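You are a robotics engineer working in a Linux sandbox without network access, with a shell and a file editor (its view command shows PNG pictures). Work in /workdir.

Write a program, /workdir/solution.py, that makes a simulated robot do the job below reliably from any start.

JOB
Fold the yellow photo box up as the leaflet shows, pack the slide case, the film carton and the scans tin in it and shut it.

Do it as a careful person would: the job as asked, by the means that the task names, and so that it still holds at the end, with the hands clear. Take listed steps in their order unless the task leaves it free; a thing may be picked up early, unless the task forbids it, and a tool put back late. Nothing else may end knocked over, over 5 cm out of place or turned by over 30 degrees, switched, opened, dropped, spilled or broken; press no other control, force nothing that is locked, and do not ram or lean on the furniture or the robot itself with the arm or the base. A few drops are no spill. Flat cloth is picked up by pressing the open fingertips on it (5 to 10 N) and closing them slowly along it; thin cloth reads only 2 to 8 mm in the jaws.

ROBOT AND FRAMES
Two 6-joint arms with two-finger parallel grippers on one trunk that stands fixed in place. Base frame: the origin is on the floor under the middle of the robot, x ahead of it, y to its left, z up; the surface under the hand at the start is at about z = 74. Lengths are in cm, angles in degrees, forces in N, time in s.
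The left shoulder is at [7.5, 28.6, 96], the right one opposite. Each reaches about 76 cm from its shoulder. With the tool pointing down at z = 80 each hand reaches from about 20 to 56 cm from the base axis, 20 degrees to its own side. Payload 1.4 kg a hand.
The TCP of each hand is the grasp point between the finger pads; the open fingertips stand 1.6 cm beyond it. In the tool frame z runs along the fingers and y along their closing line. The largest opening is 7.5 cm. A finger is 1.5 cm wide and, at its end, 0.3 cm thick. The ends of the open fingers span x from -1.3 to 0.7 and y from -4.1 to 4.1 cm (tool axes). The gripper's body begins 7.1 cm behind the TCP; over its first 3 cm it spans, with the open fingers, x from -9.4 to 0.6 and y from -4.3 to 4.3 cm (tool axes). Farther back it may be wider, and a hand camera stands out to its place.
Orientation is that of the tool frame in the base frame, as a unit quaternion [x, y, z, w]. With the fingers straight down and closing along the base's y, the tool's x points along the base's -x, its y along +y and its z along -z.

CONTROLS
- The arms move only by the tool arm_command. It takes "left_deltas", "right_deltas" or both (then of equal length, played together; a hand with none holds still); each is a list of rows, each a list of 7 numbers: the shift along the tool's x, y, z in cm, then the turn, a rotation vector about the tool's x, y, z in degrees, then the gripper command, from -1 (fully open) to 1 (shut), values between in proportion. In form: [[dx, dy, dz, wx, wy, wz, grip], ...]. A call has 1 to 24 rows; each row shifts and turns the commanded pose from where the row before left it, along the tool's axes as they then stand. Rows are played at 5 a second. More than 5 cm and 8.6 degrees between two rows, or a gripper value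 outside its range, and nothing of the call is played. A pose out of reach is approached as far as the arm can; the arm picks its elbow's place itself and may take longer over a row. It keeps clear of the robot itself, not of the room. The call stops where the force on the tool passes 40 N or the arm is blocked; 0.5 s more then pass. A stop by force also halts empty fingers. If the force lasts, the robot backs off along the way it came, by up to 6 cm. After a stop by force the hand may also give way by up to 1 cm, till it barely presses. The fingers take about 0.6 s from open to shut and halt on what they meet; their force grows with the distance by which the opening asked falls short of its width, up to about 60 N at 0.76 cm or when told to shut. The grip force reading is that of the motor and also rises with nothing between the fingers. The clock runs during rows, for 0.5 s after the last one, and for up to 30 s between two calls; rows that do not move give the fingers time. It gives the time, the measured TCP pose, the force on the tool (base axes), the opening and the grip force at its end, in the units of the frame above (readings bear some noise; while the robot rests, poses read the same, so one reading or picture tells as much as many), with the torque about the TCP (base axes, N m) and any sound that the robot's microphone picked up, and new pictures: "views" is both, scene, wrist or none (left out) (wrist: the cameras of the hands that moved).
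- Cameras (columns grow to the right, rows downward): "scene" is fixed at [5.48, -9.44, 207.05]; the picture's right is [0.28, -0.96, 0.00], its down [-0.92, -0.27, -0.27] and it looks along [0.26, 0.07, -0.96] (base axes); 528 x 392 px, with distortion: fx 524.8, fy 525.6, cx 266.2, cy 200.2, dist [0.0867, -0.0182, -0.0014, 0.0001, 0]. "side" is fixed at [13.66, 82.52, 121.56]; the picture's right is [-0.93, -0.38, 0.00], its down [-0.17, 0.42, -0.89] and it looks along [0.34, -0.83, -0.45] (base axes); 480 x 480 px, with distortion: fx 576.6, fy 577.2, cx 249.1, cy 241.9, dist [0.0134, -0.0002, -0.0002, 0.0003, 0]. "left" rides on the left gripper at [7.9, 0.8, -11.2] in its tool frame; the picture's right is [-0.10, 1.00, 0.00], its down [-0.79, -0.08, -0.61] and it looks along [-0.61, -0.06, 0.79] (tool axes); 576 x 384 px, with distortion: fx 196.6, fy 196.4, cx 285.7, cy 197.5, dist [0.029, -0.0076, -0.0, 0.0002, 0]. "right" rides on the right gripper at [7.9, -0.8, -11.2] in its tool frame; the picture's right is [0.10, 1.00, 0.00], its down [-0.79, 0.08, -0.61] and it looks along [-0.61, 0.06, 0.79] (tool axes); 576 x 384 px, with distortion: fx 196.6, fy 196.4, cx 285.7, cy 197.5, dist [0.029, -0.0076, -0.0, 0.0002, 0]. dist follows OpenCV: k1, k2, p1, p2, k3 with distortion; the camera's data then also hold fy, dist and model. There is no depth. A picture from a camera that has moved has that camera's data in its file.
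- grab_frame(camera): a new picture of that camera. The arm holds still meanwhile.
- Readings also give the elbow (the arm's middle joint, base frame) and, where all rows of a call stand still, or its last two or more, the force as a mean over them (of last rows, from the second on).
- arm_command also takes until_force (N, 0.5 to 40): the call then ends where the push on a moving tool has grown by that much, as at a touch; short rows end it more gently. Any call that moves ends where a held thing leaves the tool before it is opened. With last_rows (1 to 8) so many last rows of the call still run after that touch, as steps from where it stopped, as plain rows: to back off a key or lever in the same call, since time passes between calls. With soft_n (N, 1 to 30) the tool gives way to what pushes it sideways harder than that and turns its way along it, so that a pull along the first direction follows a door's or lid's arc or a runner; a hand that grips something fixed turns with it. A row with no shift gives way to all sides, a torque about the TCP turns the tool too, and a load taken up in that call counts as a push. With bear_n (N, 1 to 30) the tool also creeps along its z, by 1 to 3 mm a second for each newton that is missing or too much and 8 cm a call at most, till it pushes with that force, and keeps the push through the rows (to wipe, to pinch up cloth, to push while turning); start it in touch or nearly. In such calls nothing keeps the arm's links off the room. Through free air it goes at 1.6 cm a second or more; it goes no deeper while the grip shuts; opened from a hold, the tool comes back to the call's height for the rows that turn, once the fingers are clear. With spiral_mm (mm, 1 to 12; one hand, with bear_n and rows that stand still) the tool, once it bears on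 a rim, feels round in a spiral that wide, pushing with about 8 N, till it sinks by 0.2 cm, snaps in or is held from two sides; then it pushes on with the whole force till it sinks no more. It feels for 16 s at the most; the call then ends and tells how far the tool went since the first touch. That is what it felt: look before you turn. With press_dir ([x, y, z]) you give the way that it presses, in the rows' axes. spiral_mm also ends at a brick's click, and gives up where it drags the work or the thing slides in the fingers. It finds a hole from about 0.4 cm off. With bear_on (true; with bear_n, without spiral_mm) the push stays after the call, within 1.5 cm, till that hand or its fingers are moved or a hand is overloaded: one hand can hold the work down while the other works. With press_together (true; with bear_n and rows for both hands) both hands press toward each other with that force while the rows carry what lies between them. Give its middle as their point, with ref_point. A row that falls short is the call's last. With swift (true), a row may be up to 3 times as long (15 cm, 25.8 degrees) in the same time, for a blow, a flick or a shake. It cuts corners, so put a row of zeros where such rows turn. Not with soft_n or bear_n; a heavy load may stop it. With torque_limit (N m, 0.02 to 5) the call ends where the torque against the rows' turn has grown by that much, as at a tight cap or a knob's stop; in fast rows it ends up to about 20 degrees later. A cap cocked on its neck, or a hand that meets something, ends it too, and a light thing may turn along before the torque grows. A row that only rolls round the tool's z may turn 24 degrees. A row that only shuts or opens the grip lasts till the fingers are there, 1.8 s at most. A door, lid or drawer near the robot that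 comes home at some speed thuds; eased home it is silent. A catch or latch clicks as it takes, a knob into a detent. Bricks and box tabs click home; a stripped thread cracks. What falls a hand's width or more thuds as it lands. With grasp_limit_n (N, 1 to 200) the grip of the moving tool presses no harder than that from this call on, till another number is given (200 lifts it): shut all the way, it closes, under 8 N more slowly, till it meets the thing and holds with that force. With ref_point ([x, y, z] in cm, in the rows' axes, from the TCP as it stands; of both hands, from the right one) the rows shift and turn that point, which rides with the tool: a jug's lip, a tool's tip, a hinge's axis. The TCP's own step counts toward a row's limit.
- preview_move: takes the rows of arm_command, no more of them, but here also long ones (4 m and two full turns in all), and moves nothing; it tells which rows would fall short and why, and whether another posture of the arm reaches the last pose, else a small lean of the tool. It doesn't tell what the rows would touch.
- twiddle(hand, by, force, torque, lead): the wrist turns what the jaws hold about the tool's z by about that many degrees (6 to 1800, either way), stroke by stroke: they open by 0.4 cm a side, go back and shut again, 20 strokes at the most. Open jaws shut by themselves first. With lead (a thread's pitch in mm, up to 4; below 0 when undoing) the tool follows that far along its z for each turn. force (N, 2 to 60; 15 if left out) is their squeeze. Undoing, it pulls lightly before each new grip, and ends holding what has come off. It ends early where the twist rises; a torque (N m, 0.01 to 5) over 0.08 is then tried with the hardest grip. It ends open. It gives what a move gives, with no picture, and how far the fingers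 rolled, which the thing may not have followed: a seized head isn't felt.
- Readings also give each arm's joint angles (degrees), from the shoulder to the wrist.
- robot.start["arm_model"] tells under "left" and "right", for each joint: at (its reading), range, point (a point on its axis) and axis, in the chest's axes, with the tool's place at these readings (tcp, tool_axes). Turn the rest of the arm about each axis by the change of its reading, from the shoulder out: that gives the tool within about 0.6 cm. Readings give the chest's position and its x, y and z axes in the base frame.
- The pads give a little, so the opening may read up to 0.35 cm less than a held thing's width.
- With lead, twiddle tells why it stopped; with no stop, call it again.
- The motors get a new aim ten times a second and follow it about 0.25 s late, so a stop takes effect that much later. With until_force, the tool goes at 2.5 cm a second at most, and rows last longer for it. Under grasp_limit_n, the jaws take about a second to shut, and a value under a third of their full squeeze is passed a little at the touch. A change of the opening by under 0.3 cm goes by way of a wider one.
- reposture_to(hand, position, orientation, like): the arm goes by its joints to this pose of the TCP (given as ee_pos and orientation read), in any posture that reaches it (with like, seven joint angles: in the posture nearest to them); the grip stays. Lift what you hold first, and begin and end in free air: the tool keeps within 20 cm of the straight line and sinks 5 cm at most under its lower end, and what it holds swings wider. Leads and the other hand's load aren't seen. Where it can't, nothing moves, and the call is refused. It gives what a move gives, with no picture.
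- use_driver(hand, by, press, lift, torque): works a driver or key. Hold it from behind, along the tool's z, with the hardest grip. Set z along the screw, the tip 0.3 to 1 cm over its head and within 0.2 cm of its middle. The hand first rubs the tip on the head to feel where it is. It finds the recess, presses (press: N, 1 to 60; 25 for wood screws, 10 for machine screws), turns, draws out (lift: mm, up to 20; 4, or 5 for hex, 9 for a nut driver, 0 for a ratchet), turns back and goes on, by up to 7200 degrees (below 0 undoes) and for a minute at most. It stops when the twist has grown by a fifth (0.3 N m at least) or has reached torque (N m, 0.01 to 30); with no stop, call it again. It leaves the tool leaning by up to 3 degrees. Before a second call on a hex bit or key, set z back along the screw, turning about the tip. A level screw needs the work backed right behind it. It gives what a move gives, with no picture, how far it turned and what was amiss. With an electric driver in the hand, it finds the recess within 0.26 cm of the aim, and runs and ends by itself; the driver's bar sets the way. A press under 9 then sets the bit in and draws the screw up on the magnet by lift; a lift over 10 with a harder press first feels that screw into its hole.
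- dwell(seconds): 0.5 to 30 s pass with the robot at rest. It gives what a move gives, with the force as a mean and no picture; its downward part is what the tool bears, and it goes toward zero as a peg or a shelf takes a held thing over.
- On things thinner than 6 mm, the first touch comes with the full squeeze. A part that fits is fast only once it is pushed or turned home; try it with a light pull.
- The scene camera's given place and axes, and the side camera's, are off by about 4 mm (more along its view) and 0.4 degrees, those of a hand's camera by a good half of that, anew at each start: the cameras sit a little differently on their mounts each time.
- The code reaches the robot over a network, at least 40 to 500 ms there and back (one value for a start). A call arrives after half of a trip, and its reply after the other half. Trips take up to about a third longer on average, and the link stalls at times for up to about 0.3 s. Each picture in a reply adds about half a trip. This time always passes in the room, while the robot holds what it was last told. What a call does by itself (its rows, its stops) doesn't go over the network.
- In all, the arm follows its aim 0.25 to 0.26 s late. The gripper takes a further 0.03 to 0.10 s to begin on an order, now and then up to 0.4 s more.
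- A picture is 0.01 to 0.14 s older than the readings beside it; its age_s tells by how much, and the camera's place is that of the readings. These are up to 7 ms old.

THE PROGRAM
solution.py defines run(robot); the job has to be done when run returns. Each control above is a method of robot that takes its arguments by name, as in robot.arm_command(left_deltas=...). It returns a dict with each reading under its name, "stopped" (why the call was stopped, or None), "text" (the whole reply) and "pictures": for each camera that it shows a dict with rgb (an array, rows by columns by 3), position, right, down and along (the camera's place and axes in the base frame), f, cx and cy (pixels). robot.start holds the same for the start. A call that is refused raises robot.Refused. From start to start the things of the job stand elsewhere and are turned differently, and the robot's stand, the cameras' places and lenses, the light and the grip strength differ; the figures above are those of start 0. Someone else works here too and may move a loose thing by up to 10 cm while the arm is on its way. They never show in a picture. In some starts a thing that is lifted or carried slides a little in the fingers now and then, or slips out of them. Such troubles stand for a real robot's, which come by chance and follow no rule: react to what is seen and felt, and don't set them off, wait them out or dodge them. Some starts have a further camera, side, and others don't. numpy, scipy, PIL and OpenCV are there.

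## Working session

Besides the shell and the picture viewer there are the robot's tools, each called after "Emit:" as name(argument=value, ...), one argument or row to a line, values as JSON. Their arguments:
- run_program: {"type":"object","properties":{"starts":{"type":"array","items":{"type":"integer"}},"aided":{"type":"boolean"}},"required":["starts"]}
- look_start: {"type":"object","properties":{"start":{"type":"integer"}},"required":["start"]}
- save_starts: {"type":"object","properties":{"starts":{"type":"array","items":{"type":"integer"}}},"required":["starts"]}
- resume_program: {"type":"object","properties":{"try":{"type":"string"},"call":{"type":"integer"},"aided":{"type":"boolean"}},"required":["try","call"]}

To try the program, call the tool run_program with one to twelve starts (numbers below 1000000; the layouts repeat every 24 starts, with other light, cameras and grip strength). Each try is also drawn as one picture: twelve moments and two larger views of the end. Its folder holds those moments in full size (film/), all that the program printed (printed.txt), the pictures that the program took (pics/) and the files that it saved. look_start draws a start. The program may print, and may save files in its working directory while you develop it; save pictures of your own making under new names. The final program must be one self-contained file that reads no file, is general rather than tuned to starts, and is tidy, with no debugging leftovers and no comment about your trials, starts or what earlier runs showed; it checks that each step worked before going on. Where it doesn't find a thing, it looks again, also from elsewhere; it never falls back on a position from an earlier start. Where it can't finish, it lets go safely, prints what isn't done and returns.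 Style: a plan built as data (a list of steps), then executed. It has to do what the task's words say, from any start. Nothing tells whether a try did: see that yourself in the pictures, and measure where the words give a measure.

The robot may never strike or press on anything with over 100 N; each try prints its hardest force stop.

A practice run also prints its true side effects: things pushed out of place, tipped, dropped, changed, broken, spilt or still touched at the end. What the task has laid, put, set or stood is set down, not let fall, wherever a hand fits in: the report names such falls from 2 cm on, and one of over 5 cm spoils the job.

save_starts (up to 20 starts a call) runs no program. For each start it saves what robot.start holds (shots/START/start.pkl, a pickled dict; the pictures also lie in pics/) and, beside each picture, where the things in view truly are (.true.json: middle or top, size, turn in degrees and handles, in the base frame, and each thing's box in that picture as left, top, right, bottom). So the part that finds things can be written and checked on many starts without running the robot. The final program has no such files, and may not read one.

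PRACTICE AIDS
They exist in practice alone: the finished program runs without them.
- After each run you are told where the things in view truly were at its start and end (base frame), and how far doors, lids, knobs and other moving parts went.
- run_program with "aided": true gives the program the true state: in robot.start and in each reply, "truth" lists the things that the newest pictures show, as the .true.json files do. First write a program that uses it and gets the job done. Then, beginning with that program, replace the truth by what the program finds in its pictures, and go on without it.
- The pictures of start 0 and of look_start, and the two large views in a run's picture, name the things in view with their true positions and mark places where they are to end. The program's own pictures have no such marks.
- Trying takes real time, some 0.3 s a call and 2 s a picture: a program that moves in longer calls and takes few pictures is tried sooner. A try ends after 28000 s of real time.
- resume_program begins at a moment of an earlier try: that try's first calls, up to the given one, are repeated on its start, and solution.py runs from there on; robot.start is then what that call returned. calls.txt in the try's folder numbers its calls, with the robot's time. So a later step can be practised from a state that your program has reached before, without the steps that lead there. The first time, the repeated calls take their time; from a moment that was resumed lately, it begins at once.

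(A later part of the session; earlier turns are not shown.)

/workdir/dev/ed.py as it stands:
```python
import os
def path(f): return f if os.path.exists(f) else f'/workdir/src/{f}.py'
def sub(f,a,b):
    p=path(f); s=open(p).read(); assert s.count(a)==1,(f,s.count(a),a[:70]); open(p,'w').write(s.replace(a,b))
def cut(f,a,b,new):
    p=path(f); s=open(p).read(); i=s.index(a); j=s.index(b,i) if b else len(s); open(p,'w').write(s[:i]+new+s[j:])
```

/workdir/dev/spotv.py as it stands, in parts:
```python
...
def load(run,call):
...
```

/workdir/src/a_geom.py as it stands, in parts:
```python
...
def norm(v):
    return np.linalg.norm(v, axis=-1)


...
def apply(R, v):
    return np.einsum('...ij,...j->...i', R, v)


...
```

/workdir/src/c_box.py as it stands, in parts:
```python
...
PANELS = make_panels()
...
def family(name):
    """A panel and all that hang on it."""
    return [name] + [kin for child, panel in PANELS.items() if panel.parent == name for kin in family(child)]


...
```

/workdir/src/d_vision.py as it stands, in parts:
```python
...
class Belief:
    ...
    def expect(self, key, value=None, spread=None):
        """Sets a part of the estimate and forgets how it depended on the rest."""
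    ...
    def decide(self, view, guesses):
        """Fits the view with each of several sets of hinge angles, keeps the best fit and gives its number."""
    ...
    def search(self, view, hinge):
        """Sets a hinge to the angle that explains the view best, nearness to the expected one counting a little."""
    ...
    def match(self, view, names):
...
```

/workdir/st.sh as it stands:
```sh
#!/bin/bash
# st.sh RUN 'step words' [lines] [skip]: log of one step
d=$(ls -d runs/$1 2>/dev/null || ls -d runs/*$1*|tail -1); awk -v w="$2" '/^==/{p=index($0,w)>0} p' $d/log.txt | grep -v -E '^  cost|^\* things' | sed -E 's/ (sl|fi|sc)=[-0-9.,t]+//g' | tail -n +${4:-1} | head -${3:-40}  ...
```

View /tmp/m.png

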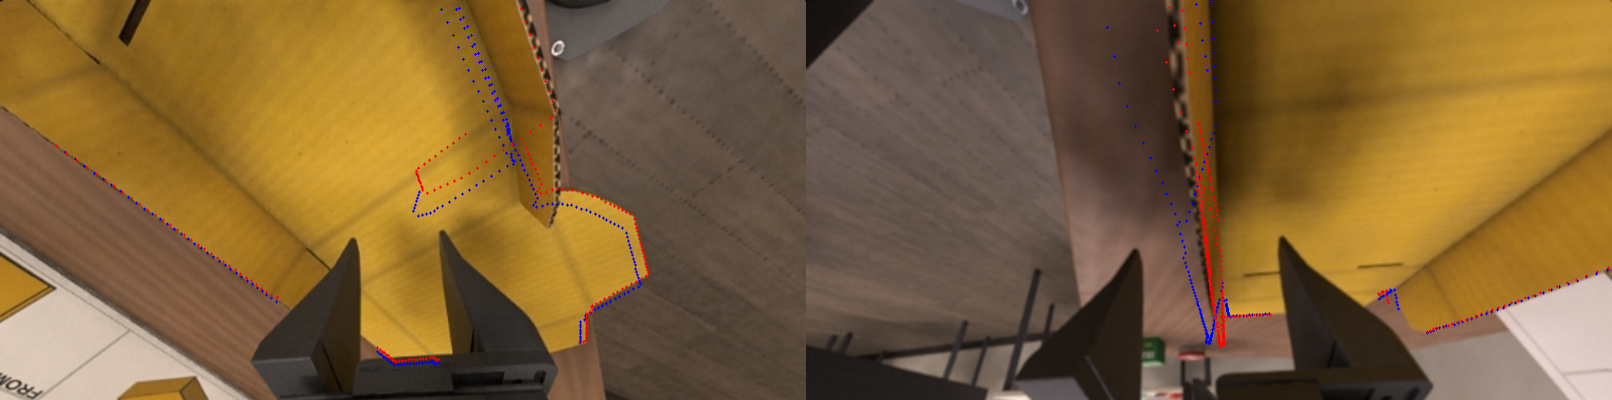

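```bash
cd /workdir; python3 - <<'E' || exit
import sys; sys.path.insert(0,'dev')
from ed import sub,cut
cut('d_vision',"        if hinges:\n            prior, cov","    def decide(","""        if not hinges:
            return self.match(view, list(PANELS))
        prior, cov = self.x.copy(), self.cov.copy()
        self.match(view, [name for name in PANELS if not any(name in family(hinge) for hinge in hinges)])
        for _ in range(2):
            angles = [self.search(view, hinge) for hinge in hinges]
            self.x, self.cov = prior.copy(), cov.copy()
            for hinge, angle in zip(hinges, angles):
                self.expect(hinge, angle, 3)
            share = self.match(view, list(PANELS))
            if share and all(2 * self.seen[hinge][0] >= self.seen[hinge][1] for hinge in hinges):
                break
        return share

""")
E
python3 dev/lookv.py 048_start39 108 | cut -c1-130; W=125 ./st.sh 048_start46 'left side up' 200 | grep -E 'look|stance|^\*|!' | grep -v spot; W=125 ./st.sh 048_start46 'left side up' 200 | grep -A11 '^122 '
```

```text
108 ('left back ear',) [0.1 0.4 1.3] {'inner wall': (18, 25), 'right side': (85, 71), 'right front ear': (-8, -1)} {'base': (0, 0)
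* place [37 6 30] 70s
* aside film carton right [48.0 -20.0 -90.0] 4.8 tilt 48 skew 0
* aside scans tin left [54.0 10.0 30.0] 4.8 tilt 8 skew 0
  stance left [0. 0. 0. 0.] 
80 look left moved [0.1 0.1 -0.1] err [-0.3 -0.2 -0.6] 239 RFE:-3>-5(-10) 
85 look left moved [-0.1 0.2 2.2] err [-0.6 -0.6 1.2] 179 
* carried [36.9 6.2 32.2]
  stance left [  0.   0.   0. 180.] 
88 look left moved [0.3 0.2 -0.7] err [-0.4 -0.5 0.5] 159 
94 look left moved [0.1 0.1 -0.7] err [-0.2 -0.2 -0.2] 143 LS:15>7(7) 
103 look left moved [0.1 0.5 0.9] err [-0.2 -0.2 -0.3] 121 LS:30>4(8) 
112 look left moved [0.0 0.2 -0.2] err [-0.1 -0.4 -0.6] 130 LS:28>4(8) 
121 look left moved [-0.2 0.3 -0.4] err [-0.2 -0.4 -1.0] 128 LS:28>6(7) 
130 look left moved [0.1 0.7 0.9] err [-0.3 -0.2 -1.0] 102 LS:30>11(7) 
139 look left moved [0.2 0.5 1.5] err [-0.5 -0.2 -0.6] 109 LS:33>14(8) 
148 look left moved [0.3 1.0 2.6] err [-0.6 -0.4 -0.9] 96 LS:35>17(7) 
157 look left moved [0.2 1.1 3.1] err [-0.6 -0.4 -0.9] 98 LS:38>20(7) 
* RECOVER Failed('the left side does not stay up')
164 look scene moved [0.6 0.1 0.4] err [-0.1 -0.3 -0.5] 347 LS:20>20(7) 
  stance left [  0.   0.   0. 180.] 
168 look left moved [-0.1 0.1 -0.0] err [-0.1 -0.2 -0.6] 154 LS:20>18(7) 
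176 look left moved [0.7 0.4 -0.1] err [-0.0 -0.4 -0.6] 96 LS:40>33(31) 
183 look left moved [0.1 -0.1 -0.3] err [0.1 -0.4 -0.9] 89 
190 look left moved [-0.7 -0.1 -0.5] err [-0.3 -0.5 -0.5] 174 LS:72>95(90) LFE:-7>-20(-24) LBE:-7>-7(-24) 
122 l a1.2 I[0.8 3.5] O[8.3 3.7] r2 F[1 0 1] g7.5 
123 l a1.2 I[0.8 2.6] O[8.3 2.8] r2 F[-0 -0 1] g7.5 
124 l a1.3 I[0.9 2.4] O[8.4 2.6] r2 F[0 -1 0] g7.5 
125 l a1.2 I[0.9 2.1] O[8.4 2.3] r2 F[-0 0 1] g7.5 
126 l a1.2 I[0.9 1.8] O[8.4 2.0] r2 F[1 -1 2] g7.5 
127 l a0.1 I[3.8 2.2] O[8.0 2.8] r8 F[0 -1 -0] g4.2 
128 l a-1.2 I[2.6 0.6] O[3.1 0.8] r34 F[0 3 16] g0.5 LS=2 BW=1 B=37.4,7.9,32,z74.5,t3
129 l a0.8 I[4.6 4.7] O[12.1 5.4] r5 F[-0 1 -1] g7.5 LS=7 BW=0 B=37.5,8.3,33
130 look left moved [0.1 0.7 0.9] err [-0.3 -0.2 -1.0] 102 LS:30>11(7) 
131 l a1.4 I[0.5 3.4] O[8.0 3.7] r2 F[-0 1 2] g7.5 
132 l a1.4 I[0.7 2.5] O[8.1 2.8] r2 F[-1 1 1] g7.5 
133 l a1.5 I[0.6 2.3] O[8.1 2.6] r3 F[2 0 2] g7.5 
```

View /workdir/runs/048_start46/film.png

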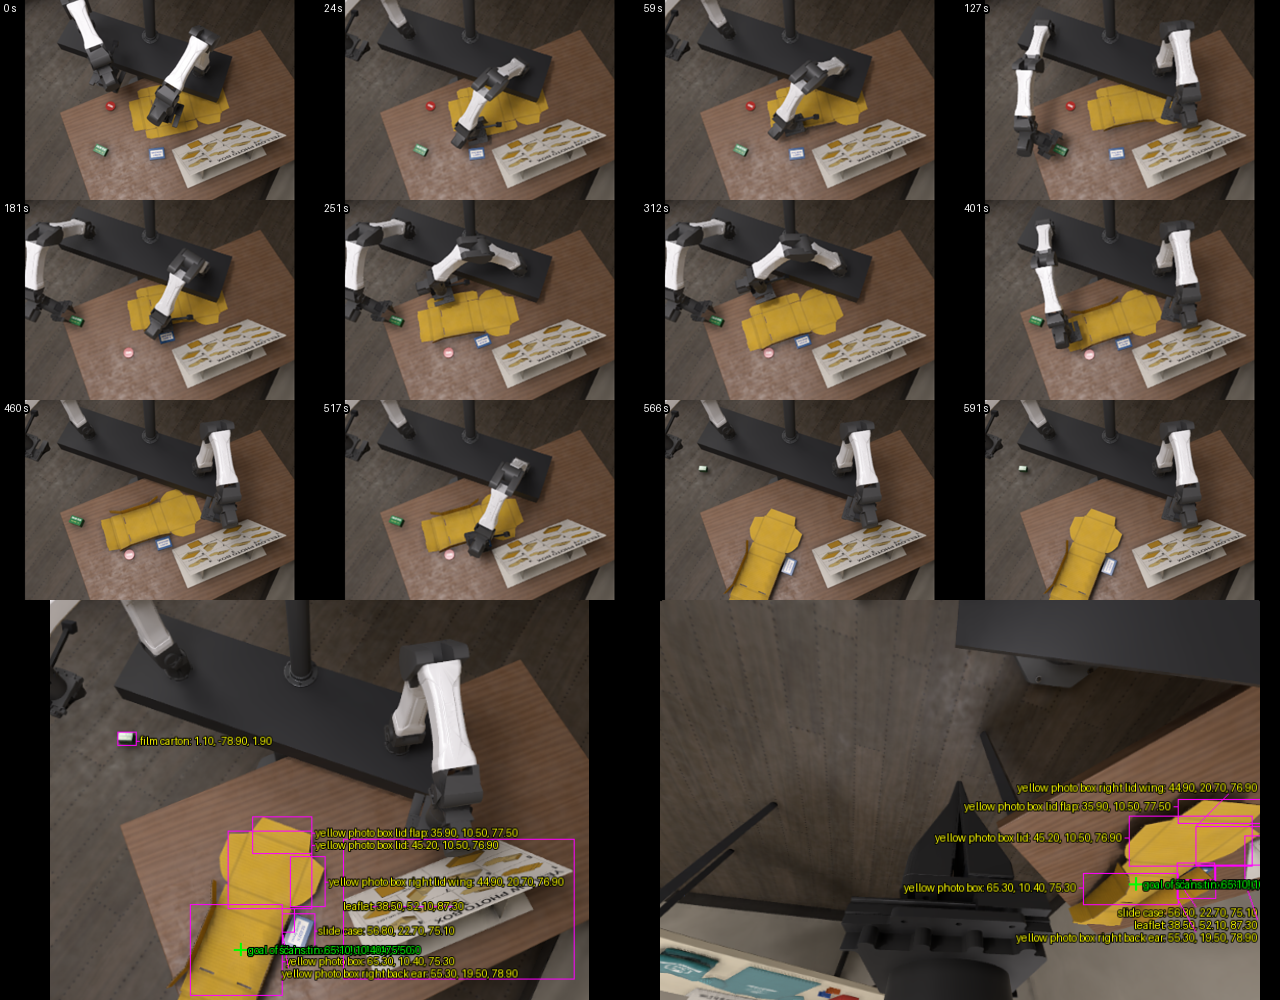

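```bash
cd /workdir; python3 - <<'E'
import pickle,numpy as np
rec=pickle.load(open('runs/048_start46/rec.pkl','rb'))
for n in (95,97,122,124):
    (name,k),r=rec[n]; print(n,name,len(k.get('left_deltas',[])),np.sum(k['left_deltas'],0)[:6].round(1),r['left_ee_pos'],r['left_joint angles'],[l for l in r['text'].split('\n') if not l.startswith(('left_','right_','time','chest','left j','right j'))])
E
W=135 ./st.sh 048_start46 'left back ear' 200 | grep -v spot | tail -n 30; W=125 ./st.sh 048_start46 'left side up' 200 | grep -A14 '^88 '
```

```text
95 arm_command 2 [ 0.3  1.6  1.6 -2.7  0.3  2.6] [26.09, 1.25, 78.91] [53.5, 43.6, 0.0, 90.6, 51.8, 85.9, -3.2] []
97 arm_command 2 [ 0.1 -0.   0.2  0.   0.2  0. ] [26.04, 1.22, 77.89] [53.6, 44.5, 0.0, 91.6, 49.5, 86.0, -3.0] []
122 arm_command 3 [ 0.6  3.4  1.7 -2.9  0.4  2.7] [26.04, 2.01, 79.12] [53.0, 41.9, 0.0, 93.1, 50.8, 86.2, -3.3] []
124 arm_command 2 [ 0.1 -0.   0.2  0.   0.2  0. ] [25.89, 2.06, 78.0] [53.1, 42.6, 0.0, 94.7, 48.0, 86.2, -3.4] []
242 l [12.6 8.6 8.0] F[-2 2 0] g7.5 
244 l [12.9 7.4 3.3] F[-0 1 2] g7.5 RS=80 RBE=-10 B=39.4,10.8,38
245 l [13.0 7.2 3.0] F[-2 3 1] g7.5 RBE=-9 B=39.6,11.0,39
246 l [12.8 7.3 0.7] F[-2 0 2] g7.5 RS=79
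247 l [12.8 7.2 0.7] F[1 -1 4] g5.8 RS=89 RBE=0 B=40.2,11.4,37
248 l [21.8 -2.4 8.0] F[-5 5 -1] g5.8 RS=70 B=65.4,12.0,91,z78.2,t20
249 l [21.8 -2.4 6.1] F[1 -0 1] g5.8 RS=75 B=65.3,11.7,91,z77.0,t15
250 l [21.9 -2.7 6.1] F[-4 6 -0] g5.8 B=65.6,11.5,91,z77.2,t15
251 l [21.7 -2.6 6.0] F[3 -2 -2] g5.8 RS=76 B=65.3,11.5,90,z76.9,t14
252 l [21.6 -2.6 1.0] F[0 2 2] g5.8 RS=105 FW=1 BW=2 LID=4 RW=4 B=65.3,11.4,91,z76.8,t17
253 l [21.6 -2.6 1.1] F[-2 4 1] g6.8 RS=88 RBE=-3 LID=2 RW=3 B=65.3,10.7,91,z76.6,t16
254 l [21.7 -2.3 7.8] F[0 0 -2] g6.8 RS=86 RBE=-5 BW=-1 LID=0 RW=1 B=65.3,10.4,90,z75.3,t5
* drag [-9.0 0.1 0.0]
257 r [-11.9 -29.7 8.7] F[3 -1 0] g0.0 
258 r [-11.6 -29.8 4.7] F[-2 1 0] g0.0 
259 r [-19.4 -23.8 3.6] F[4 -3 6] g0.0
260 r [-18.8 -24.0 9.8] F[2 -2 -1] g0.0
* drag [-8.9 1.1 0.0]
267 r [-19.6 -24.0 8.9] F[-1 0 0] g0.0 LFE=-23
268 r [-19.5 -24.0 4.7] F[0 -0 1] g0.0 
269 r [-27.0 -17.2 3.6] F[2 -1 -1] g0.0 !heard: thud
270 r [-26.0 -17.7 9.8] F[0 1 -2] g0.0 
274 l [8.9 34.5 21.8] F[1 0 1] g6.8 
277 REFUSED reposture_to it found no way there; nothing moved
278 r [-0.9 -28.3 21.2] F[1 -0 -2] g0.0 
279 l [8.9 34.5 21.8] F[2 -1 1] g6.8 
282 REFUSED reposture_to it found no way there; nothing moved
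283 l [7.2 -1.7 24.2] F[-3 4 -2] g6.8 
284 l [7.2 -1.8 24.2] F[-3 4 -2] g6.8 
* RECOVER Failed('the film carton was not found')
88 look left moved [0.3 0.2 -0.7] err [-0.4 -0.5 0.5] 159 
89 l a0.1 I[-0.9 1.2] O[6.4 0.8] r-4 F[-1 1 2] g7.3 
90 l a-0.1 I[-0.8 0.7] O[6.5 0.3] r-4 F[-3 -0 14] g7.3 
91 l a-0.0 I[0.1 0.5] O[5.7 0.3] r-2 F[-1 1 14] g5.6 B=37.3,6.7,31
92 l a-0.1 I[0.2 0.6] O[4.8 2.8] r27 F[0 2 22] g5.1 LS=30 B=37.4,6.7,31
93 l a1.1 I[2.2 4.5] O[9.6 5.1] r5 F[-3 -1 -1] g7.5 LS=7
94 look left moved [0.1 0.1 -0.7] err [-0.2 -0.2 -0.2] 143 LS:15>7(7) 
95 l a1.3 I[0.8 3.3] O[8.2 3.6] r2 F[0 -0 2] g7.5 
96 l a1.3 I[0.8 2.4] O[8.2 2.7] r2 F[-1 -1 1] g7.5 
97 l a1.2 I[0.8 2.3] O[8.3 2.5] r2 F[0 0 2] g7.5 
98 l a1.1 I[0.9 2.0] O[8.3 2.3] r2 F[1 0 2] g7.5 
99 l a1.2 I[0.9 1.9] O[8.4 2.1] r2 F[-0 -0 1] g7.5 
100 l a0.2 I[2.9 2.7] O[7.6 3.2] r6 F[1 0 -1] g4.8 
101 l a-0.4 I[2.2 1.1] O[3.2 1.8] r36 F[2 1 2] g1.2 B=37.4,6.8,31
102 l a0.7 I[4.2 4.7] O[11.7 5.3] r5 F[0 0 -1] g7.5 LS=8 LW=1 B=37.5,7.2,32
```

```bash
cd /workdir; cat src/e_arms.py; sed -n '1,/^class Holds/p' src/f_plan.py
```

```text
# ---------------------------------------------------------------- moving
JOINT_LAG = np.array([0.05, 0.2, 0.15, 0.7, 0.7, 1.2])   # how far friction holds a joint back


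class Failed(Exception):
    """A step did not work out."""


class OutOfReach(Failed):
    """A stroke cannot be done with the box where it is."""

    def __init__(self, stroke):
        super().__init__('the box is out of reach')
        self.stroke = stroke


class Arms:
    """Moves the hands to true poses, allowing for the soft joints."""

    def __init__(self, robot, belief):
        self.robot, self.belief, self.reading = robot, belief, robot.start
        self.aim = {hand: self.read(hand) for hand in HANDS}
        self.opening = {hand: min(self.gap(hand), OPEN) for hand in HANDS}
        self.goal = {hand: self.joints(hand) for hand in HANDS}
        self.trim = {hand: np.zeros(6) for hand in HANDS}
        self.leaning, self.clicks = set(), 0

    def read(self, hand):
        return (np.array(self.reading[hand + '_ee_pos'], float),
                Rotation.from_quat(self.reading[hand + '_orientation']).as_matrix())

    def joints(self, hand):
        return joints_for(hand, *self.read(hand))[0]

    def pose(self, hand):
        return self.belief.true_pose(hand, self.joints(hand))

    def gap(self, hand):
        return self.reading[hand + '_finger_gap']

    def force(self, hand):
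        return np.array(self.reading[hand + '_contact_force'], float)

    def spheres(self, hand):
        return arm_spheres(hand, joints_for(hand, *self.pose(hand))[0], self.gap(hand))

    def grip_value(self, gap):
        return float(np.clip(1 - 2 * gap / OPEN, -1, 1))

    def send(self, rows, **options):
        """Plays the rows of one hand or both, while a leaning hand keeps its push; gives the reason if they were stopped."""
        count = max(map(len, rows.values()))
        played = {hand: rows.get(hand, []) + [[0.0] * 6 + [self.grip_value(self.opening[hand])]] * count
                  for hand in self.leaning | set(rows)}
        for i in range(0, count, 24):
            deltas = {hand + '_deltas': part[i:min(i + 24, count)] for hand, part in played.items()}
            self.reading = self.robot.arm_command(**deltas, **options)
            self.clicks += str(self.reading.get('heard')).count('click')
            if self.reading['stopped'] or 'out of reach' in self.reading['text']:
                for hand in rows:
                    self.aim[hand], self.goal[hand] = self.read(hand), self.joints(hand)
                return self.reading['stopped'] or 'out of reach'
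        return None

    def rows(self, hand, ps, Rs, gaps=None, pushes=None, points=None, speed=8.0, spin=35.0, least=1):
        """The rows that lead through true poses, leaning into the given pushes (N) at the given points."""
        ps, Rs, rows = np.reshape(ps, (-1, 3)), np.reshape(Rs, (-1, 3, 3)), []
        gaps = np.broadcast_to(self.opening[hand] if gaps is None else gaps, len(ps))
        for i, goal in enumerate(self.belief.reading_for(hand, ps, Rs)):
            q = goal + self.trim[hand] + JOINT_LAG * np.tanh((goal - self.goal[hand]) / 0.7)
            if pushes is not None:
                pivots, axes, _ = chain(hand, goal)
                lever = np.reshape(points, (-1, 3))[i] - ps[i] + pivots[6] - pivots[:6]
                q = q + np.degrees((np.cross(lever / 100, np.reshape(pushes, (-1, 3))[i]) * axes).sum(1) / STIFFNESS)
            (p0, R0), (p1, R1) = self.aim[hand], tool_pose(hand, np.clip(q, JOINT_RANGE[:, 0] + 0.5, JOINT_RANGE[:, 1] - 0.5))
            w = rotvec(R0.T @ R1)
            count = max(int(max(norm(p1 - p0) / speed, norm(w) / spin, abs(gaps[i] - self.opening[hand]) / 10) * 5) + 1, least)
            for k in range(count):
                gap = self.opening[hand] + (gaps[i] - self.opening[hand]) * (k + 1) / count
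                rows.append([*((p1 - p0) @ R0 @ turn(w, k / count) / count).tolist(), *(w / count).tolist(), self.grip_value(gap)])
            self.aim[hand], self.goal[hand], self.opening[hand] = (p1, R1), goal, float(gaps[i])
        return rows

    def follow(self, hand, ps, Rs, gaps=None, pushes=None, points=None, speed=8.0, spin=35.0, rest=0, **options):
        """Moves through true poses and rests for so many rows."""
        rows = self.rows(hand, ps, Rs, gaps, pushes, points, speed, spin)
        return self.send({hand: rows + [[0.0] * 6 + rows[-1][6:]] * rest}, **options)

    def grip(self, hand, gap, rows=1, **options):
        self.opening[hand] = gap
        return self.send({hand: [[0.0] * 6 + [self.grip_value(gap)]] * rows}, **options)

    def shift(self, hand, way, gap=None, speed=10.0, **options):
        """Shifts the aim by a vector, whatever the hand touches."""
        count = int(norm(way) / speed * 5) + 1
        self.opening[hand] = self.opening[hand] if gap is None else gap
        p, R = self.aim[hand]
        self.aim[hand] = p + way, R
        self.goal[hand] = self.goal[hand] + joints_for(hand, p + way, R)[0] - joints_for(hand, p, R)[0]
        return self.send({hand: [[*(way @ R / count).tolist(), 0.0, 0.0, 0.0, self.grip_value(self.opening[hand])]] * count}, **options)

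    def settle(self, hand, p, R, gap=None, within=0.2):
        """Goes to a pose in free air and corrects what the joints fall short by."""
        self.follow(hand, p, R, gap, rest=1)
        for _ in range(2):
            if norm(self.pose(hand)[0] - p) < within:
                break
            miss = self.goal[hand] - self.joints(hand)
            q = joints_for(hand, *self.aim[hand])[0] + miss
            self.trim[hand], kept = q - self.goal[hand], self.trim[hand]
            self.follow(hand, p, R, rest=1)
            self.trim[hand] = kept

    def swing(self, hand, q):
        """Goes by the joints to the posture q."""
        p, R = tool_pose(hand, q)
        try:
            self.reading = self.robot.reposture_to(hand=hand, position=p.tolist(),
                                                   orientation=Rotation.from_matrix(R).as_quat().tolist())
        except self.robot.Refused:
            if self.follow(hand, *self.belief.true_pose(hand, np.linspace(self.joints(hand), q, 9)[1:]), speed=15):
                raise Failed(f'the {hand} arm cannot get there')
            return
        self.aim[hand], self.goal[hand] = (p, R), q
        if self.reading['stopped']:
            for arm in HANDS:
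                self.aim[arm], self.goal[arm] = self.read(arm), self.joints(arm)
            raise Failed(f'the {hand} arm met something on its way')

    def wait(self, seconds):
        self.reading = self.robot.dwell(seconds=seconds)

    def bear(self, hand, newtons):
        """Presses straight down, and goes on pressing while the other hand works."""
        down = (-Z @ self.aim[hand][1]).tolist()
        stopped = self.grip(hand, self.opening[hand], rows=7, bear_n=newtons, press_dir=down, bear_on=True)
        self.aim[hand], self.goal[hand] = self.read(hand), self.joints(hand)
        return stopped


# ---------------------------------------------------------------- choosing how to stand the hands
DOWN = np.diag([-1.0, 1.0, -1.0])
INNER, MIDDLE, OUTER = -1, 0, 1
LEANS = np.arange(-36, 37, 9)
PARK = {hand: joints_for(hand, np.array([25, 43.0 * s, 97]), DOWN)[0] for hand, s in HANDS.items()}


class Room:
    """What the arms have to keep clear of; slack lets them come that much nearer."""

    def __init__(self, points, slack=0.0):
        self.tree, self.slack = cKDTree(points), slack

    def gap(self, spheres):
        near = self.tree.query(spheres, distance_upper_bound=9)[0] + self.slack
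        body = slice(0, len(ARM_SHAPE))
        above = (spheres[..., body, 2] - RADII[body] - TABLE).min(-1)
        return np.minimum(np.minimum((near - RADII).min(-1), above), np.minimum(trunk_gap(spheres) - 0.7, 5))


def strain(margin):
    """The cost of coming so near to a joint's limit."""
    return np.where(margin > 7, (np.maximum(16 - margin, 0) / 5) ** 2, np.inf)


def postures(hand, p, R, gaps, costs, room):
    """Of several ways through poses, those that the hand can take, the cheapest first: numbers, costs and spheres."""
    q, margin = joints_for(hand, p, R)
    cost = np.where((abs(np.diff(q, axis=1)) < 120).all((1, 2)), costs + strain(margin.min(1)), np.inf)
    fit = np.argsort(cost)[:min(np.isfinite(cost).sum(), 4000 // p.shape[1])]
    if not len(fit):
        return fit, cost[fit], None
    spheres = arm_spheres(hand, q[fit], gaps)
    clear = room.gap(spheres).min(1)
    cost = cost[fit] + np.where(clear > 0.5, np.maximum(2 - clear, 0) ** 2, np.inf)
    order = np.argsort(cost)[:np.isfinite(cost).sum()]
    return fit[order], cost[order], spheres[order]


def choose(p, R, gaps, costs, room, holds=None, hands=HANDS):
    """Picks a hand and one of several ways through poses; holds gives the other hand's postures to hold the card.

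    Gives (cost, hand, which way, the working arm's spheres, which hold).
    """
    best = (np.inf, None, None, None, None)
    for hand in hands:
        numbers, cost, spheres = postures(hand, p, R, gaps, costs, room)
        grips = None
        for k, i in enumerate(numbers[:14]):
            if cost[k] >= best[0]:
                break
            if holds is None:
                best = (cost[k], hand, i, spheres[k], None)
                break
            grips = grips or holds(OTHER[hand])
            way_in = joints_for(hand, p[i, 0] + 3 * Z, R[i, 0])[0] - np.outer([9, 20, 34], np.eye(6)[0])
            swept = np.vstack([spheres[k, ::-1 - len(gaps) // 9], arm_spheres(hand, way_in, gaps[0])])
            for first in range(0, min(len(grips[0]), 900), 100):
                if cost[k] + grips[1][first] >= best[0]:
                    break
                part = slice(first, first + 100)
                clear = arms_gap(grips[2][part, 0], swept)
                total = cost[k] + grips[1][part] + np.where(clear > 3, np.maximum(5 - clear, 0) ** 2 / 2, np.inf)
                if total.min() < best[0]:
                    best = (total.min(), hand, i, spheres[k], grips[0][first + total.argmin()])
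    return best


class Holds:
```

```bash
cd /workdir; python3 - <<'E'
import pickle,numpy as np,glob,re
rec=pickle.load(open('runs/048_start46/rec.pkl','rb'))
for n in (91,92,93):
    (name,k),r=rec[n]; print(n,name,len(k.get('left_deltas',[])),np.sum(k['left_deltas'],0)[:6].round(1),r['left_ee_pos'],r['left_joint angles'],r['stopped'],[l for l in r['text'].split('\n') if not l.startswith(('left_','right_','time','chest','left j','right j'))])
print([k for k in rec[93][1]])
W={}
for f in glob.glob('runs/0[34]*/rec.pkl'):
    try: rec=pickle.load(open(f,'rb'))
    except Exception: continue
    for (name,k),r in rec:
        if k.get('grasp_limit_n')==22:
            h='left' if 'left_deltas' in k else 'right'; w=r[h+'_finger_gap']; W.setdefault(round(w,2),[]).append(f[5:-8].replace('_start','/'))
print(sorted((w,len(v)) if len(v)>1 else (w,v[0]) for w,v in W.items()))
E
grep -n -B3 -E 'sl=4[0-9]\.' runs/048_start46/log.txt | head -12 | cut -c1-170; grep -n -A14 'def trunk_gap' src/b_arm.py
```

```text
91 arm_command 7 [-0.5 -0.4  0.4  3.9 -1.5  0.9] [27.96, 1.14, 75.71] [53.6, 45.2, 0.0, 94.9, 40.9, 90.3, -6.3] None []
92 arm_command 8 [-0.5  3.5 -1.  21.9 -3.1  4.6] [29.03, 1.58, 76.97] [41.2, 51.4, 0.0, 85.0, 53.1, 62.8, -20.8] None []
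93 arm_command 10 [  0.8  -5.   -1.1 -22.6   2.3  -7.4] [25.34, 0.2, 80.25] [54.0, 43.0, 0.0, 88.5, 54.4, 83.2, -1.3] None []
['stopped', 'text', 'time_s', 'left_ee_pos', 'left_orientation', 'left_contact_force', 'left_wrist_torque', 'left_finger_gap', 'left_grip_force', 'left_joint angles', 'left_elbow', 'right_ee_pos', 'right_orientation', 'right_contact_force', 'right_wrist_torque', 'right_finger_gap', 'right_grip_force', 'right_joint angles', 'right_elbow', "left joints allow a turn about the tool's z of", 'chest position', 'chest axes', 'truth', 'pictures']
[(0.0, '046/13'), (0.3, 2), (3.74, 4), (3.75, 3), (3.76, 6), (3.77, '048/32'), (4.06, '048/27'), (4.82, '046/12'), (4.83, 2), (4.84, '048/46'), (4.85, 2), (4.87, '046/13'), (4.88, 3), (4.89, 2), (5.18, '048/32'), (5.43, '048/27'), (5.44, 2), (5.45, 4), (5.46, 9), (5.48, '048/32'), (5.76, '048/46')]
75-76 l [18.8 -22.6 5.5] F[-2 4 -1] g5.9 
76-* spot sl[50.2 24.0 -63.3]e[0.1 -0.0 -0.3] fi[48.0 -19.8 -91.4]e[-0.9 -0.4 -2.4] sc[54.2 10.1 30.0]e[-0.1 -0.8 -85.0]
77-  stance left [0. 0. 0. 0.] 
78:79 l a-0.3 I[-2.0 7.7] O[2.5 7.2] r-6 F[1 0 -1] g4.5 sl=40.6,25.7,75.1,-56
79-80 look left moved [0.1 0.1 -0.1] err [-0.3 -0.2 -0.6] 239 RFE:-3>-5(-10) 
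80-81 l a-0.2 I[-1.9 3.5] O[2.6 3.1] r-5 F[1 -0 0] g4.5 
81-82 l a0.1 I[0.3 3.2] r-5 F[-2 -2 2] g0.2 RS=85 B=26.9,20.0,32
82:83 l a17.2 I[2.1 3.4] r-6 F[-5 -2 2] g0.2 RS=84 B=37.5,6.8,31 sl=43.2,24.5,75.1,-48
--
91-90 l a-0.1 I[-0.8 0.7] O[6.5 0.3] r-4 F[-3 -0 14] g7.3 
92-91 l a-0.0 I[0.1 0.5] O[5.7 0.3] r-2 F[-1 1 14] g5.6 B=37.3,6.7,31
93-92 l a-0.1 I[0.2 0.6] O[4.8 2.8] r27 F[0 2 22] g5.1 LS=30 B=37.4,6.7,31
87:def trunk_gap(spheres):
88-    """Clearance between an arm and the robot's own cross beam."""
89-    out = np.stack([spheres[..., 0] - 16.2, abs(spheres[..., 1]) - 43.7, abs(spheres[..., 2] - 82.7) - 3.7], -1)
90-    return (norm(np.maximum(out, 0)) + np.minimum(out.max(-1), 0) - RADII).min(-1)
91-
92-
93-def arms_gap(many, other):
94-    """Clearance of each arm posture in many from all the postures in other."""
95-    a, b = many.reshape(-1, 3).astype(np.float32), other.reshape(-1, 3).astype(np.float32)
96-    radii = np.tile(RADII, len(b) // len(RADII)).astype(np.float32)
97-    gaps = np.concatenate([(cdist(part, b) - radii).min(1) for part in np.array_split(a, len(a) // 4000 + 1)])
98-    return (gaps.reshape(many.shape[:-1]) - RADII).min(-1)
99-
100-
```

```bash
cd /workdir; cat > dev/aimchk.py <<'E'
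# aimchk.py RUN [from to] : sums the rows and compares with the measured pose
import sys,pickle,numpy as np
from scipy.spatial.transform import Rotation as Ro
np.set_printoptions(suppress=True,precision=1)
def check(run,lo=None,hi=None):
    rec=pickle.load(open(f'runs/{run}/rec.pkl','rb')); aim={}; out=[]
    def rd(r,h): return np.array(r[h+'_ee_pos']),Ro.from_quat(r[h+'_orientation'])
    for n,((name,k),r) in enumerate(rec):
        if 'left_ee_pos' not in r: continue
        for h in ('left','right'):
            if n==0: aim[h]=rd(r,h)
            elif name=='reposture_to' and k['hand']==h: aim[h]=np.array(k['position']),Ro.from_quat(k['orientation'])
            elif h+'_deltas' in k:
                p,R=aim[h]
                for row in k[h+'_deltas']: p=p+R.apply(row[:3]); R=R*Ro.from_rotvec(row[3:6],degrees=True)
                aim[h]=p,R
                if r['stopped'] or 'bear_n' in k or 'out of reach' in r['text']: aim[h]=rd(r,h)
                d=rd(r,h)[0]-aim[h][0]; F=np.array(r[h+'_contact_force'])
                if lo is not None and lo<=n<=hi: print(n,h,aim[h][0],'meas-aim',d,(rd(r,h)[1]*aim[h][1].inv()).as_rotvec(degrees=True),'F',F,{a:b for a,b in k.items() if 'deltas' not in a})
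                if np.linalg.norm(d)>1.6 and np.linalg.norm(F)<5 and not np.any(np.array(k[h+'_deltas'][-1][:6])): out.append(f'{n}{h[0]}:{np.linalg.norm(d):.1f}')
    return rec,out
if len(sys.argv)==4 and sys.argv[2].isdigit():
    rec,_=check(sys.argv[1],int(sys.argv[2]),int(sys.argv[3]))
else:
    for run in sys.argv[1:]: print(run,*check(run)[1][:25])
E
python3 dev/aimchk.py 048_start46 86 96; python3 dev/aimchk.py $(cd runs; ls -d 046_* 048_*); python3 -c "
import pickle
rec=pickle.load(open('runs/048_start46/rec.pkl','rb')); print([l for l in rec[92][1]['text'].split('\n') if not l.startswith('right')])"
```

```text
87 left [27.7  0.5 82.3] meas-aim [-0.2  0.1 -0.2] [ 0.1  0.5 -0.3] F [ 0. -1. -1.] {'grasp_limit_n': 30}
89 left [28.2  1.2 76.1] meas-aim [-0.2  0.1  0.2] [0.2 0.8 0.9] F [-0.6 -1.   1.8] {}
90 left [28.1  1.  75.3] meas-aim [-0.1  0.1  0.5] [ 0.5  0.6 -0.5] F [ 1.8 -2.  14.2] {}
91 left [27.9  0.4 74.9] meas-aim [0.  0.7 0.8] [ 2.5 -0.8  0.6] F [-0.4 -1.4 14.1] {'grasp_limit_n': 14}
92 left [31.3  1.6 74.9] meas-aim [-2.3 -0.   2.1] [1.4 6.7 4.4] F [-2.2 -0.9 21.8] {}
93 left [27.4  0.5 77.9] meas-aim [-2.  -0.3  2.4] [1.3 7.7 3.7] F [ 2.1 -2.1 -0.7] {}
95 left [28.5  1.6 76.3] meas-aim [-2.4 -0.3  2.6] [1.2 7.8 4.8] F [0.  0.5 1.9] {}
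96 left [28.3  1.4 75.5] meas-aim [-2.2 -0.1  2.5] [1.3 7.  3.7] F [1.3 0.  0.9] {}
046_start0
046_start12
046_start13
046_start2
046_start21
046_start4
048_start25 377l:1.9
048_start27
048_start29 305l:2.0 313l:1.9
048_start32 381l:2.1
048_start33
048_start36
048_start39 63l:1.7
048_start46 93l:3.1 96l:3.4 97l:3.4 98l:3.4 99l:3.5 100l:3.0 102l:3.2 105l:3.3 106l:3.4 107l:3.5 108l:3.5 109l:3.1 111l:3.2 114l:3.4 115l:3.4 116l:3.4 117l:3.5 118l:3.3 120l:3.2 123l:3.5 124l:3.5 125l:3.5 126l:3.4 127l:3.2 129l:3.3
['time_s: 201.1', 'left_ee_pos: [29.03, 1.58, 76.97]', 'left_orientation: [0.482, 0.84, -0.217, -0.12]', 'left_contact_force: [-2.2, -0.9, 21.8]', 'left_wrist_torque: [0.35, -0.47, 0.1]', 'left_finger_gap: 5.12', 'left_grip_force: 6.2', 'left_joint angles: [41.2, 51.4, 0.0, 85.0, 53.1, 62.8, -20.8]', 'left_elbow: [23.0, 15.1, 112.5]', "left joints allow a turn about the tool's z of: [90.0, -150.0]", 'chest position: [-0.03, 0.0, 96.0]', 'chest axes: [[1.0, 0.0, 0.0002], [0.0, 1.0, 0.0001], [-0.0002, -0.0001, 1.0]]']
```

```bash
cd /workdir; cat > /tmp/a.py <<'E'
import sys,pickle,glob,numpy as np
from scipy.spatial.transform import Rotation as Ro
np.set_printoptions(suppress=True,precision=1)
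def rd(r,h): return np.array(r[h+'_ee_pos']),Ro.from_quat(r[h+'_orientation'])
O=[];FR=[]
for f in sorted(glob.glob('runs/04[68]_*/rec.pkl')):
    rec=pickle.load(open(f,'rb')); aim={}; last={}
    for n,((name,k),r) in enumerate(rec):
        if 'left_ee_pos' not in r: continue
        for h in ('left','right'):
            if n==0: aim[h]=rd(r,h)
            elif name=='reposture_to' and k['hand']==h: aim[h]=np.array(k['position']),Ro.from_quat(k['orientation']); last[h]=None
            elif h+'_deltas' in k:
                p,R=aim[h]
                for row in k[h+'_deltas']: p=p+R.apply(row[:3]); R=R*Ro.from_rotvec(row[3:6],degrees=True)
                aim[h]=p,R; st=r['stopped'] or 'bear_n' in k or 'out of reach' in r['text']
                d=np.linalg.norm(rd(r,h)[0]-p); a=np.degrees((rd(r,h)[1]*R.inv()).magnitude()); F=np.linalg.norm(r[h+'_contact_force'])
                if last.get(h) and last[h][0]>2.6 and not('46' in f[-12:] and n>93): O.append((round(last[h][0],2),round(last[h][1]),round(last[h][2]),'->',round(d,1),round(F),f[-10:-8],n))
                last[h]=None if st else (d,a,F)
                if not st and F<6 and not('46' in f[-12:] and n>92): FR.append(d)
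                if st: aim[h]=rd(r,h)
print(len(O)); 
for o in sorted(O)[::-1][:14]: print(*o)
print(np.percentile(FR,[50,90,99,99.7,100]))
E
python3 /tmp/a.py
```

```text
509
11.5 25 21 -> 0.4 5 32 372
10.98 24 21 -> 0.4 5 32 363
10.92 23 23 -> 0.4 6 39 57
10.91 24 23 -> 0.5 5 36 52
10.87 25 26 -> 0.4 5 12 397
10.73 23 28 -> 0.4 4 t4 347
10.7 24 24 -> 0.4 5 12 44
10.57 23 23 -> 0.4 5 36 34
10.46 22 22 -> 0.5 6 t4 43
10.45 23 22 -> 0.4 4 25 368
10.37 23 26 -> 0.5 4 32 33
10.32 22 22 -> 0.5 5 39 72
10.25 22 25 -> 0.4 5 t4 357
10.25 22 21 -> 0.4 5 32 24
[0.3 0.6 1.9 3.1 4.1]
```

```bash
cd /workdir; W=150 ./st.sh 048_start27 'roll the inner' 42 1; for s in 25 29 36 39; do echo "# $s"; grep -E '!|RECOVER' runs/048_start$s/log.txt | grep -v click | cut -c1-130 | head -8; done
```

```text
== roll the inner wall over the ears call 218 t=456 LS=88 RS=88 LFE=96 RFE=93 LBE=92 RBE=84 FW=48 IW=22
219 r [-4.3 10.0 4.8] F[-1 1 -1] g0.0 !right hand out of reach, approached as far as the arm can: row 4 (row 4: the arm would meet the other arm; sho 
224 l [-0.0 4.1 12.6] F[0 1 1] g7.5 
225 look left moved [0.0 0.1 -0.1] err [0.7 0.2 0.4] 158 RS:84>90(88) 
226 l [-0.1 4.1 7.6] F[-0 -0 2] g7.5 
227 l [0.1 4.1 5.7] F[0 -0 2] g7.5 
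228 l [-0.2 2.7 4.7] F[-4 -1 14] g7.4 LS=91 RS=92 LBE=111 RBE=105
  stance right [  5.3   0.    0.  180. ] left
230 r a0.1 I[8.1 10.5] O[13.0 7.2] r-34 F[0 -0 0] g6.0 LS=92 LBE=114 RBE=110
231 look right moved [0.0 0.0 -0.0] err [0.7 0.2 0.4] 367 LBE:93>93(114) RBE:87>87(110) 
232 r a-0.1 I[7.5 7.6] O[12.4 4.3] r-34 F[-1 1 1] g6.0 
233 r a-0.2 I[-3.7 4.9] O[1.6 4.1] r-8 F[2 1 5] g5.4 LBE=115 RBE=111 FW=91 WT=56 IW=51 B=36.4,5.6,-5
234 r a-0.2 I[-3.4 4.2] O[0.8 3.8] r-5 F[1 0 4] g4.2 RFE=94 LBE=116 WT=63 IW=55
235 l [0.3 2.7 10.7] F[0 1 -1] g7.5 LS=88 RS=88 RFE=93 LBE=92 RBE=84 FW=90 WT=64
236 r a-0.1 I[-3.4 3.1] O[0.3 3.2] r1 F[1 3 4] g3.7 LFE=92 WT=77 IW=56 B=36.4,5.7,-5
237 r a-0.1 I[-2.9 2.1] O[0.4 2.1] r0 F[1 2 4] g3.3 LS=89 RS=89 LFE=90 RFE=90 FW=89 WT=90
238 r a-0.2 I[-2.2 1.7] O[0.2 1.7] r0 F[-1 -3 3] g2.4 LS=90 RS=90 WT=96 IW=64 B=36.4,5.9,-5
239 r a-0.2 I[-1.4 1.8] O[-0.1 1.8] r-1 F[0 -1 1] g1.3 LS=88 RS=88 WT=72 IW=101 B=36.5,6.2,-5
240 r a-0.2 I[-1.1 1.9] O[-0.1 1.8] r-1 F[3 1 4] g1.1 FW=90 WT=70 IW=108 B=36.7,6.2,-5
241 r a-0.1 I[-0.8 2.4] O[0.2 2.4] r1 F[3 2 23] g1.1 BW=1 B=36.6,6.1,-5,z74.6,t3
242 r a0.0 I[-0.7 1.9] O[0.4 1.9] r1 F[4 2 28] g1.1 
243 r a0.0 I[-0.7 1.7] O[0.4 1.7] r1 F[2 1 32] g1.1 B=36.6,6.1,-5,z74.5,t3
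244 r a0.1 I[-1.0 1.8] O[0.2 1.8] r-0 F[2 0 28] g1.2 IW=107 BW=0 B=36.8,6.4,-5
245 r a-0.1 I[-1.2 2.4] O[-0.0 2.4] r-1 F[2 -1 21] g1.2 
246 r a0.1 I[-1.0 1.8] O[0.2 1.8] r-0 F[3 1 30] g1.2 WT=71
247 r a-0.2 I[-1.5 1.8] O[1.1 1.8] r1 F[-3 -0 4] g2.5 WT=70
248 r a-0.0 I[-2.2 8.8] O[1.9 8.8] r0 F[-2 -2 -1] g4.0 B=36.8,6.5,-5
* decide 0 FW=89 WT=75 IW=103 
  stance left [  0.   0.   0. 180.] 
252 l a0.2 I[-0.6 7.9] r-0 F[-1 2 -1] g0.0 
253 look left moved [0.2 -0.1 0.1] err [0.6 -0.0 1.0] 222 IW:103>102(107) 
254 l a-0.0 I[-0.3 6.5] r1 F[3 -3 1] g0.0 
255 l a-0.2 I[-0.4 5.4] r0 F[3 -2 6] g0.0 
256 l a-0.2 I[-0.4 5.3] r-0 F[3 -2 10] g0.0 
257 l a-0.2 I[-0.5 5.2] r-0 F[-1 1 19] g0.0 IW=106
258 l a0.0 I[-0.6 7.9] r-0 F[0 -0 -1] g0.0 IW=107
* decide 0 FW=89 WT=75 IW=103 
260 l a-4.5 I[-0.6 6.4] r-0 F[5 -3 -1] g0.0 
261 l a-4.7 I[-0.5 5.3] r-0 F[4 -3 6] g0.0 
262 l a-4.7 I[-0.6 5.3] r-0 F[5 -3 10] g0.0 IW=106
263 l a-4.7 I[-0.6 5.2] r-0 F[-3 0 19] g0.0 WT=71
264 l a-4.4 I[-0.8 8.0] r-0 F[-5 3 -0] g0.0 WT=70 B=36.8,6.5,-4
# 25
* RECOVER Failed('the inner wall does not stay in')
* RECOVER Failed('the inner wall does not stay in')
376 l a0.2 I[-3.1 0.4] O[-2.4 1.0] r45 F[1 -2 7] g0.9 !stopped in row 15 (left hand): the arm was blocked; the commanded pose is n
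# 29
155 r [26.0 -37.6 4.3] F[-4 -1 1] g3.0 !stopped in row 2 (right hand): the held thing left the tool; the commanded pose is now the
* RECOVER Failed('the slide case slipped out of the jaws')
244 r a0.0 I[-2.9 2.7] O[0.5 2.8] r0 F[3 -1 2] g3.4 !stopped in row 2 (right hand): the held thing left the tool; the commanded po
304 l a0.2 I[-2.0 1.1] O[-0.2 2.8] r42 F[0 1 3] g2.5 !stopped in row 12 (left hand): the force on the tool passed its limit at 45 
312 l a0.3 I[-2.4 1.6] O[-2.0 2.0] r42 F[-2 -4 13] g0.6 !stopped in row 9 (left hand): the force on the tool passed its limit at 4
* RECOVER Failed('the flap does not go in')
* RECOVER Failed('a wing stands on a side wall')
* RECOVER Failed('a wing stands on a side wall')
# 36
359 l a-0.0 I[-2.1 0.3] O[-0.8 1.4] r39 F[1 1 2] g1.6 !stopped in row 10 (left hand): the force on the tool passed its limit at 47
# 39
62 l a-0.4 I[-1.8 1.0] O[1.1 4.3] r48 F[-3 -2 9] g4.4 !stopped in row 14 (left hand): the arm was blocked (hand on something outsi
* RECOVER Failed('the left back ear does not stay in')
231 r a-0.1 I[-3.3 2.9] O[-0.2 2.8] r-1 F[1 1 2] g3.1 !stopped in row 2 (right hand): the held thing left the tool; the commanded 
* RECOVER Failed('the inner wall does not stay in')
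* RECOVER Failed('the left wing does not stay up')
* RECOVER Failed('the flap does not go in')
* RECOVER Failed('the box was not seen')
* RECOVER Failed('the box was not seen')
```

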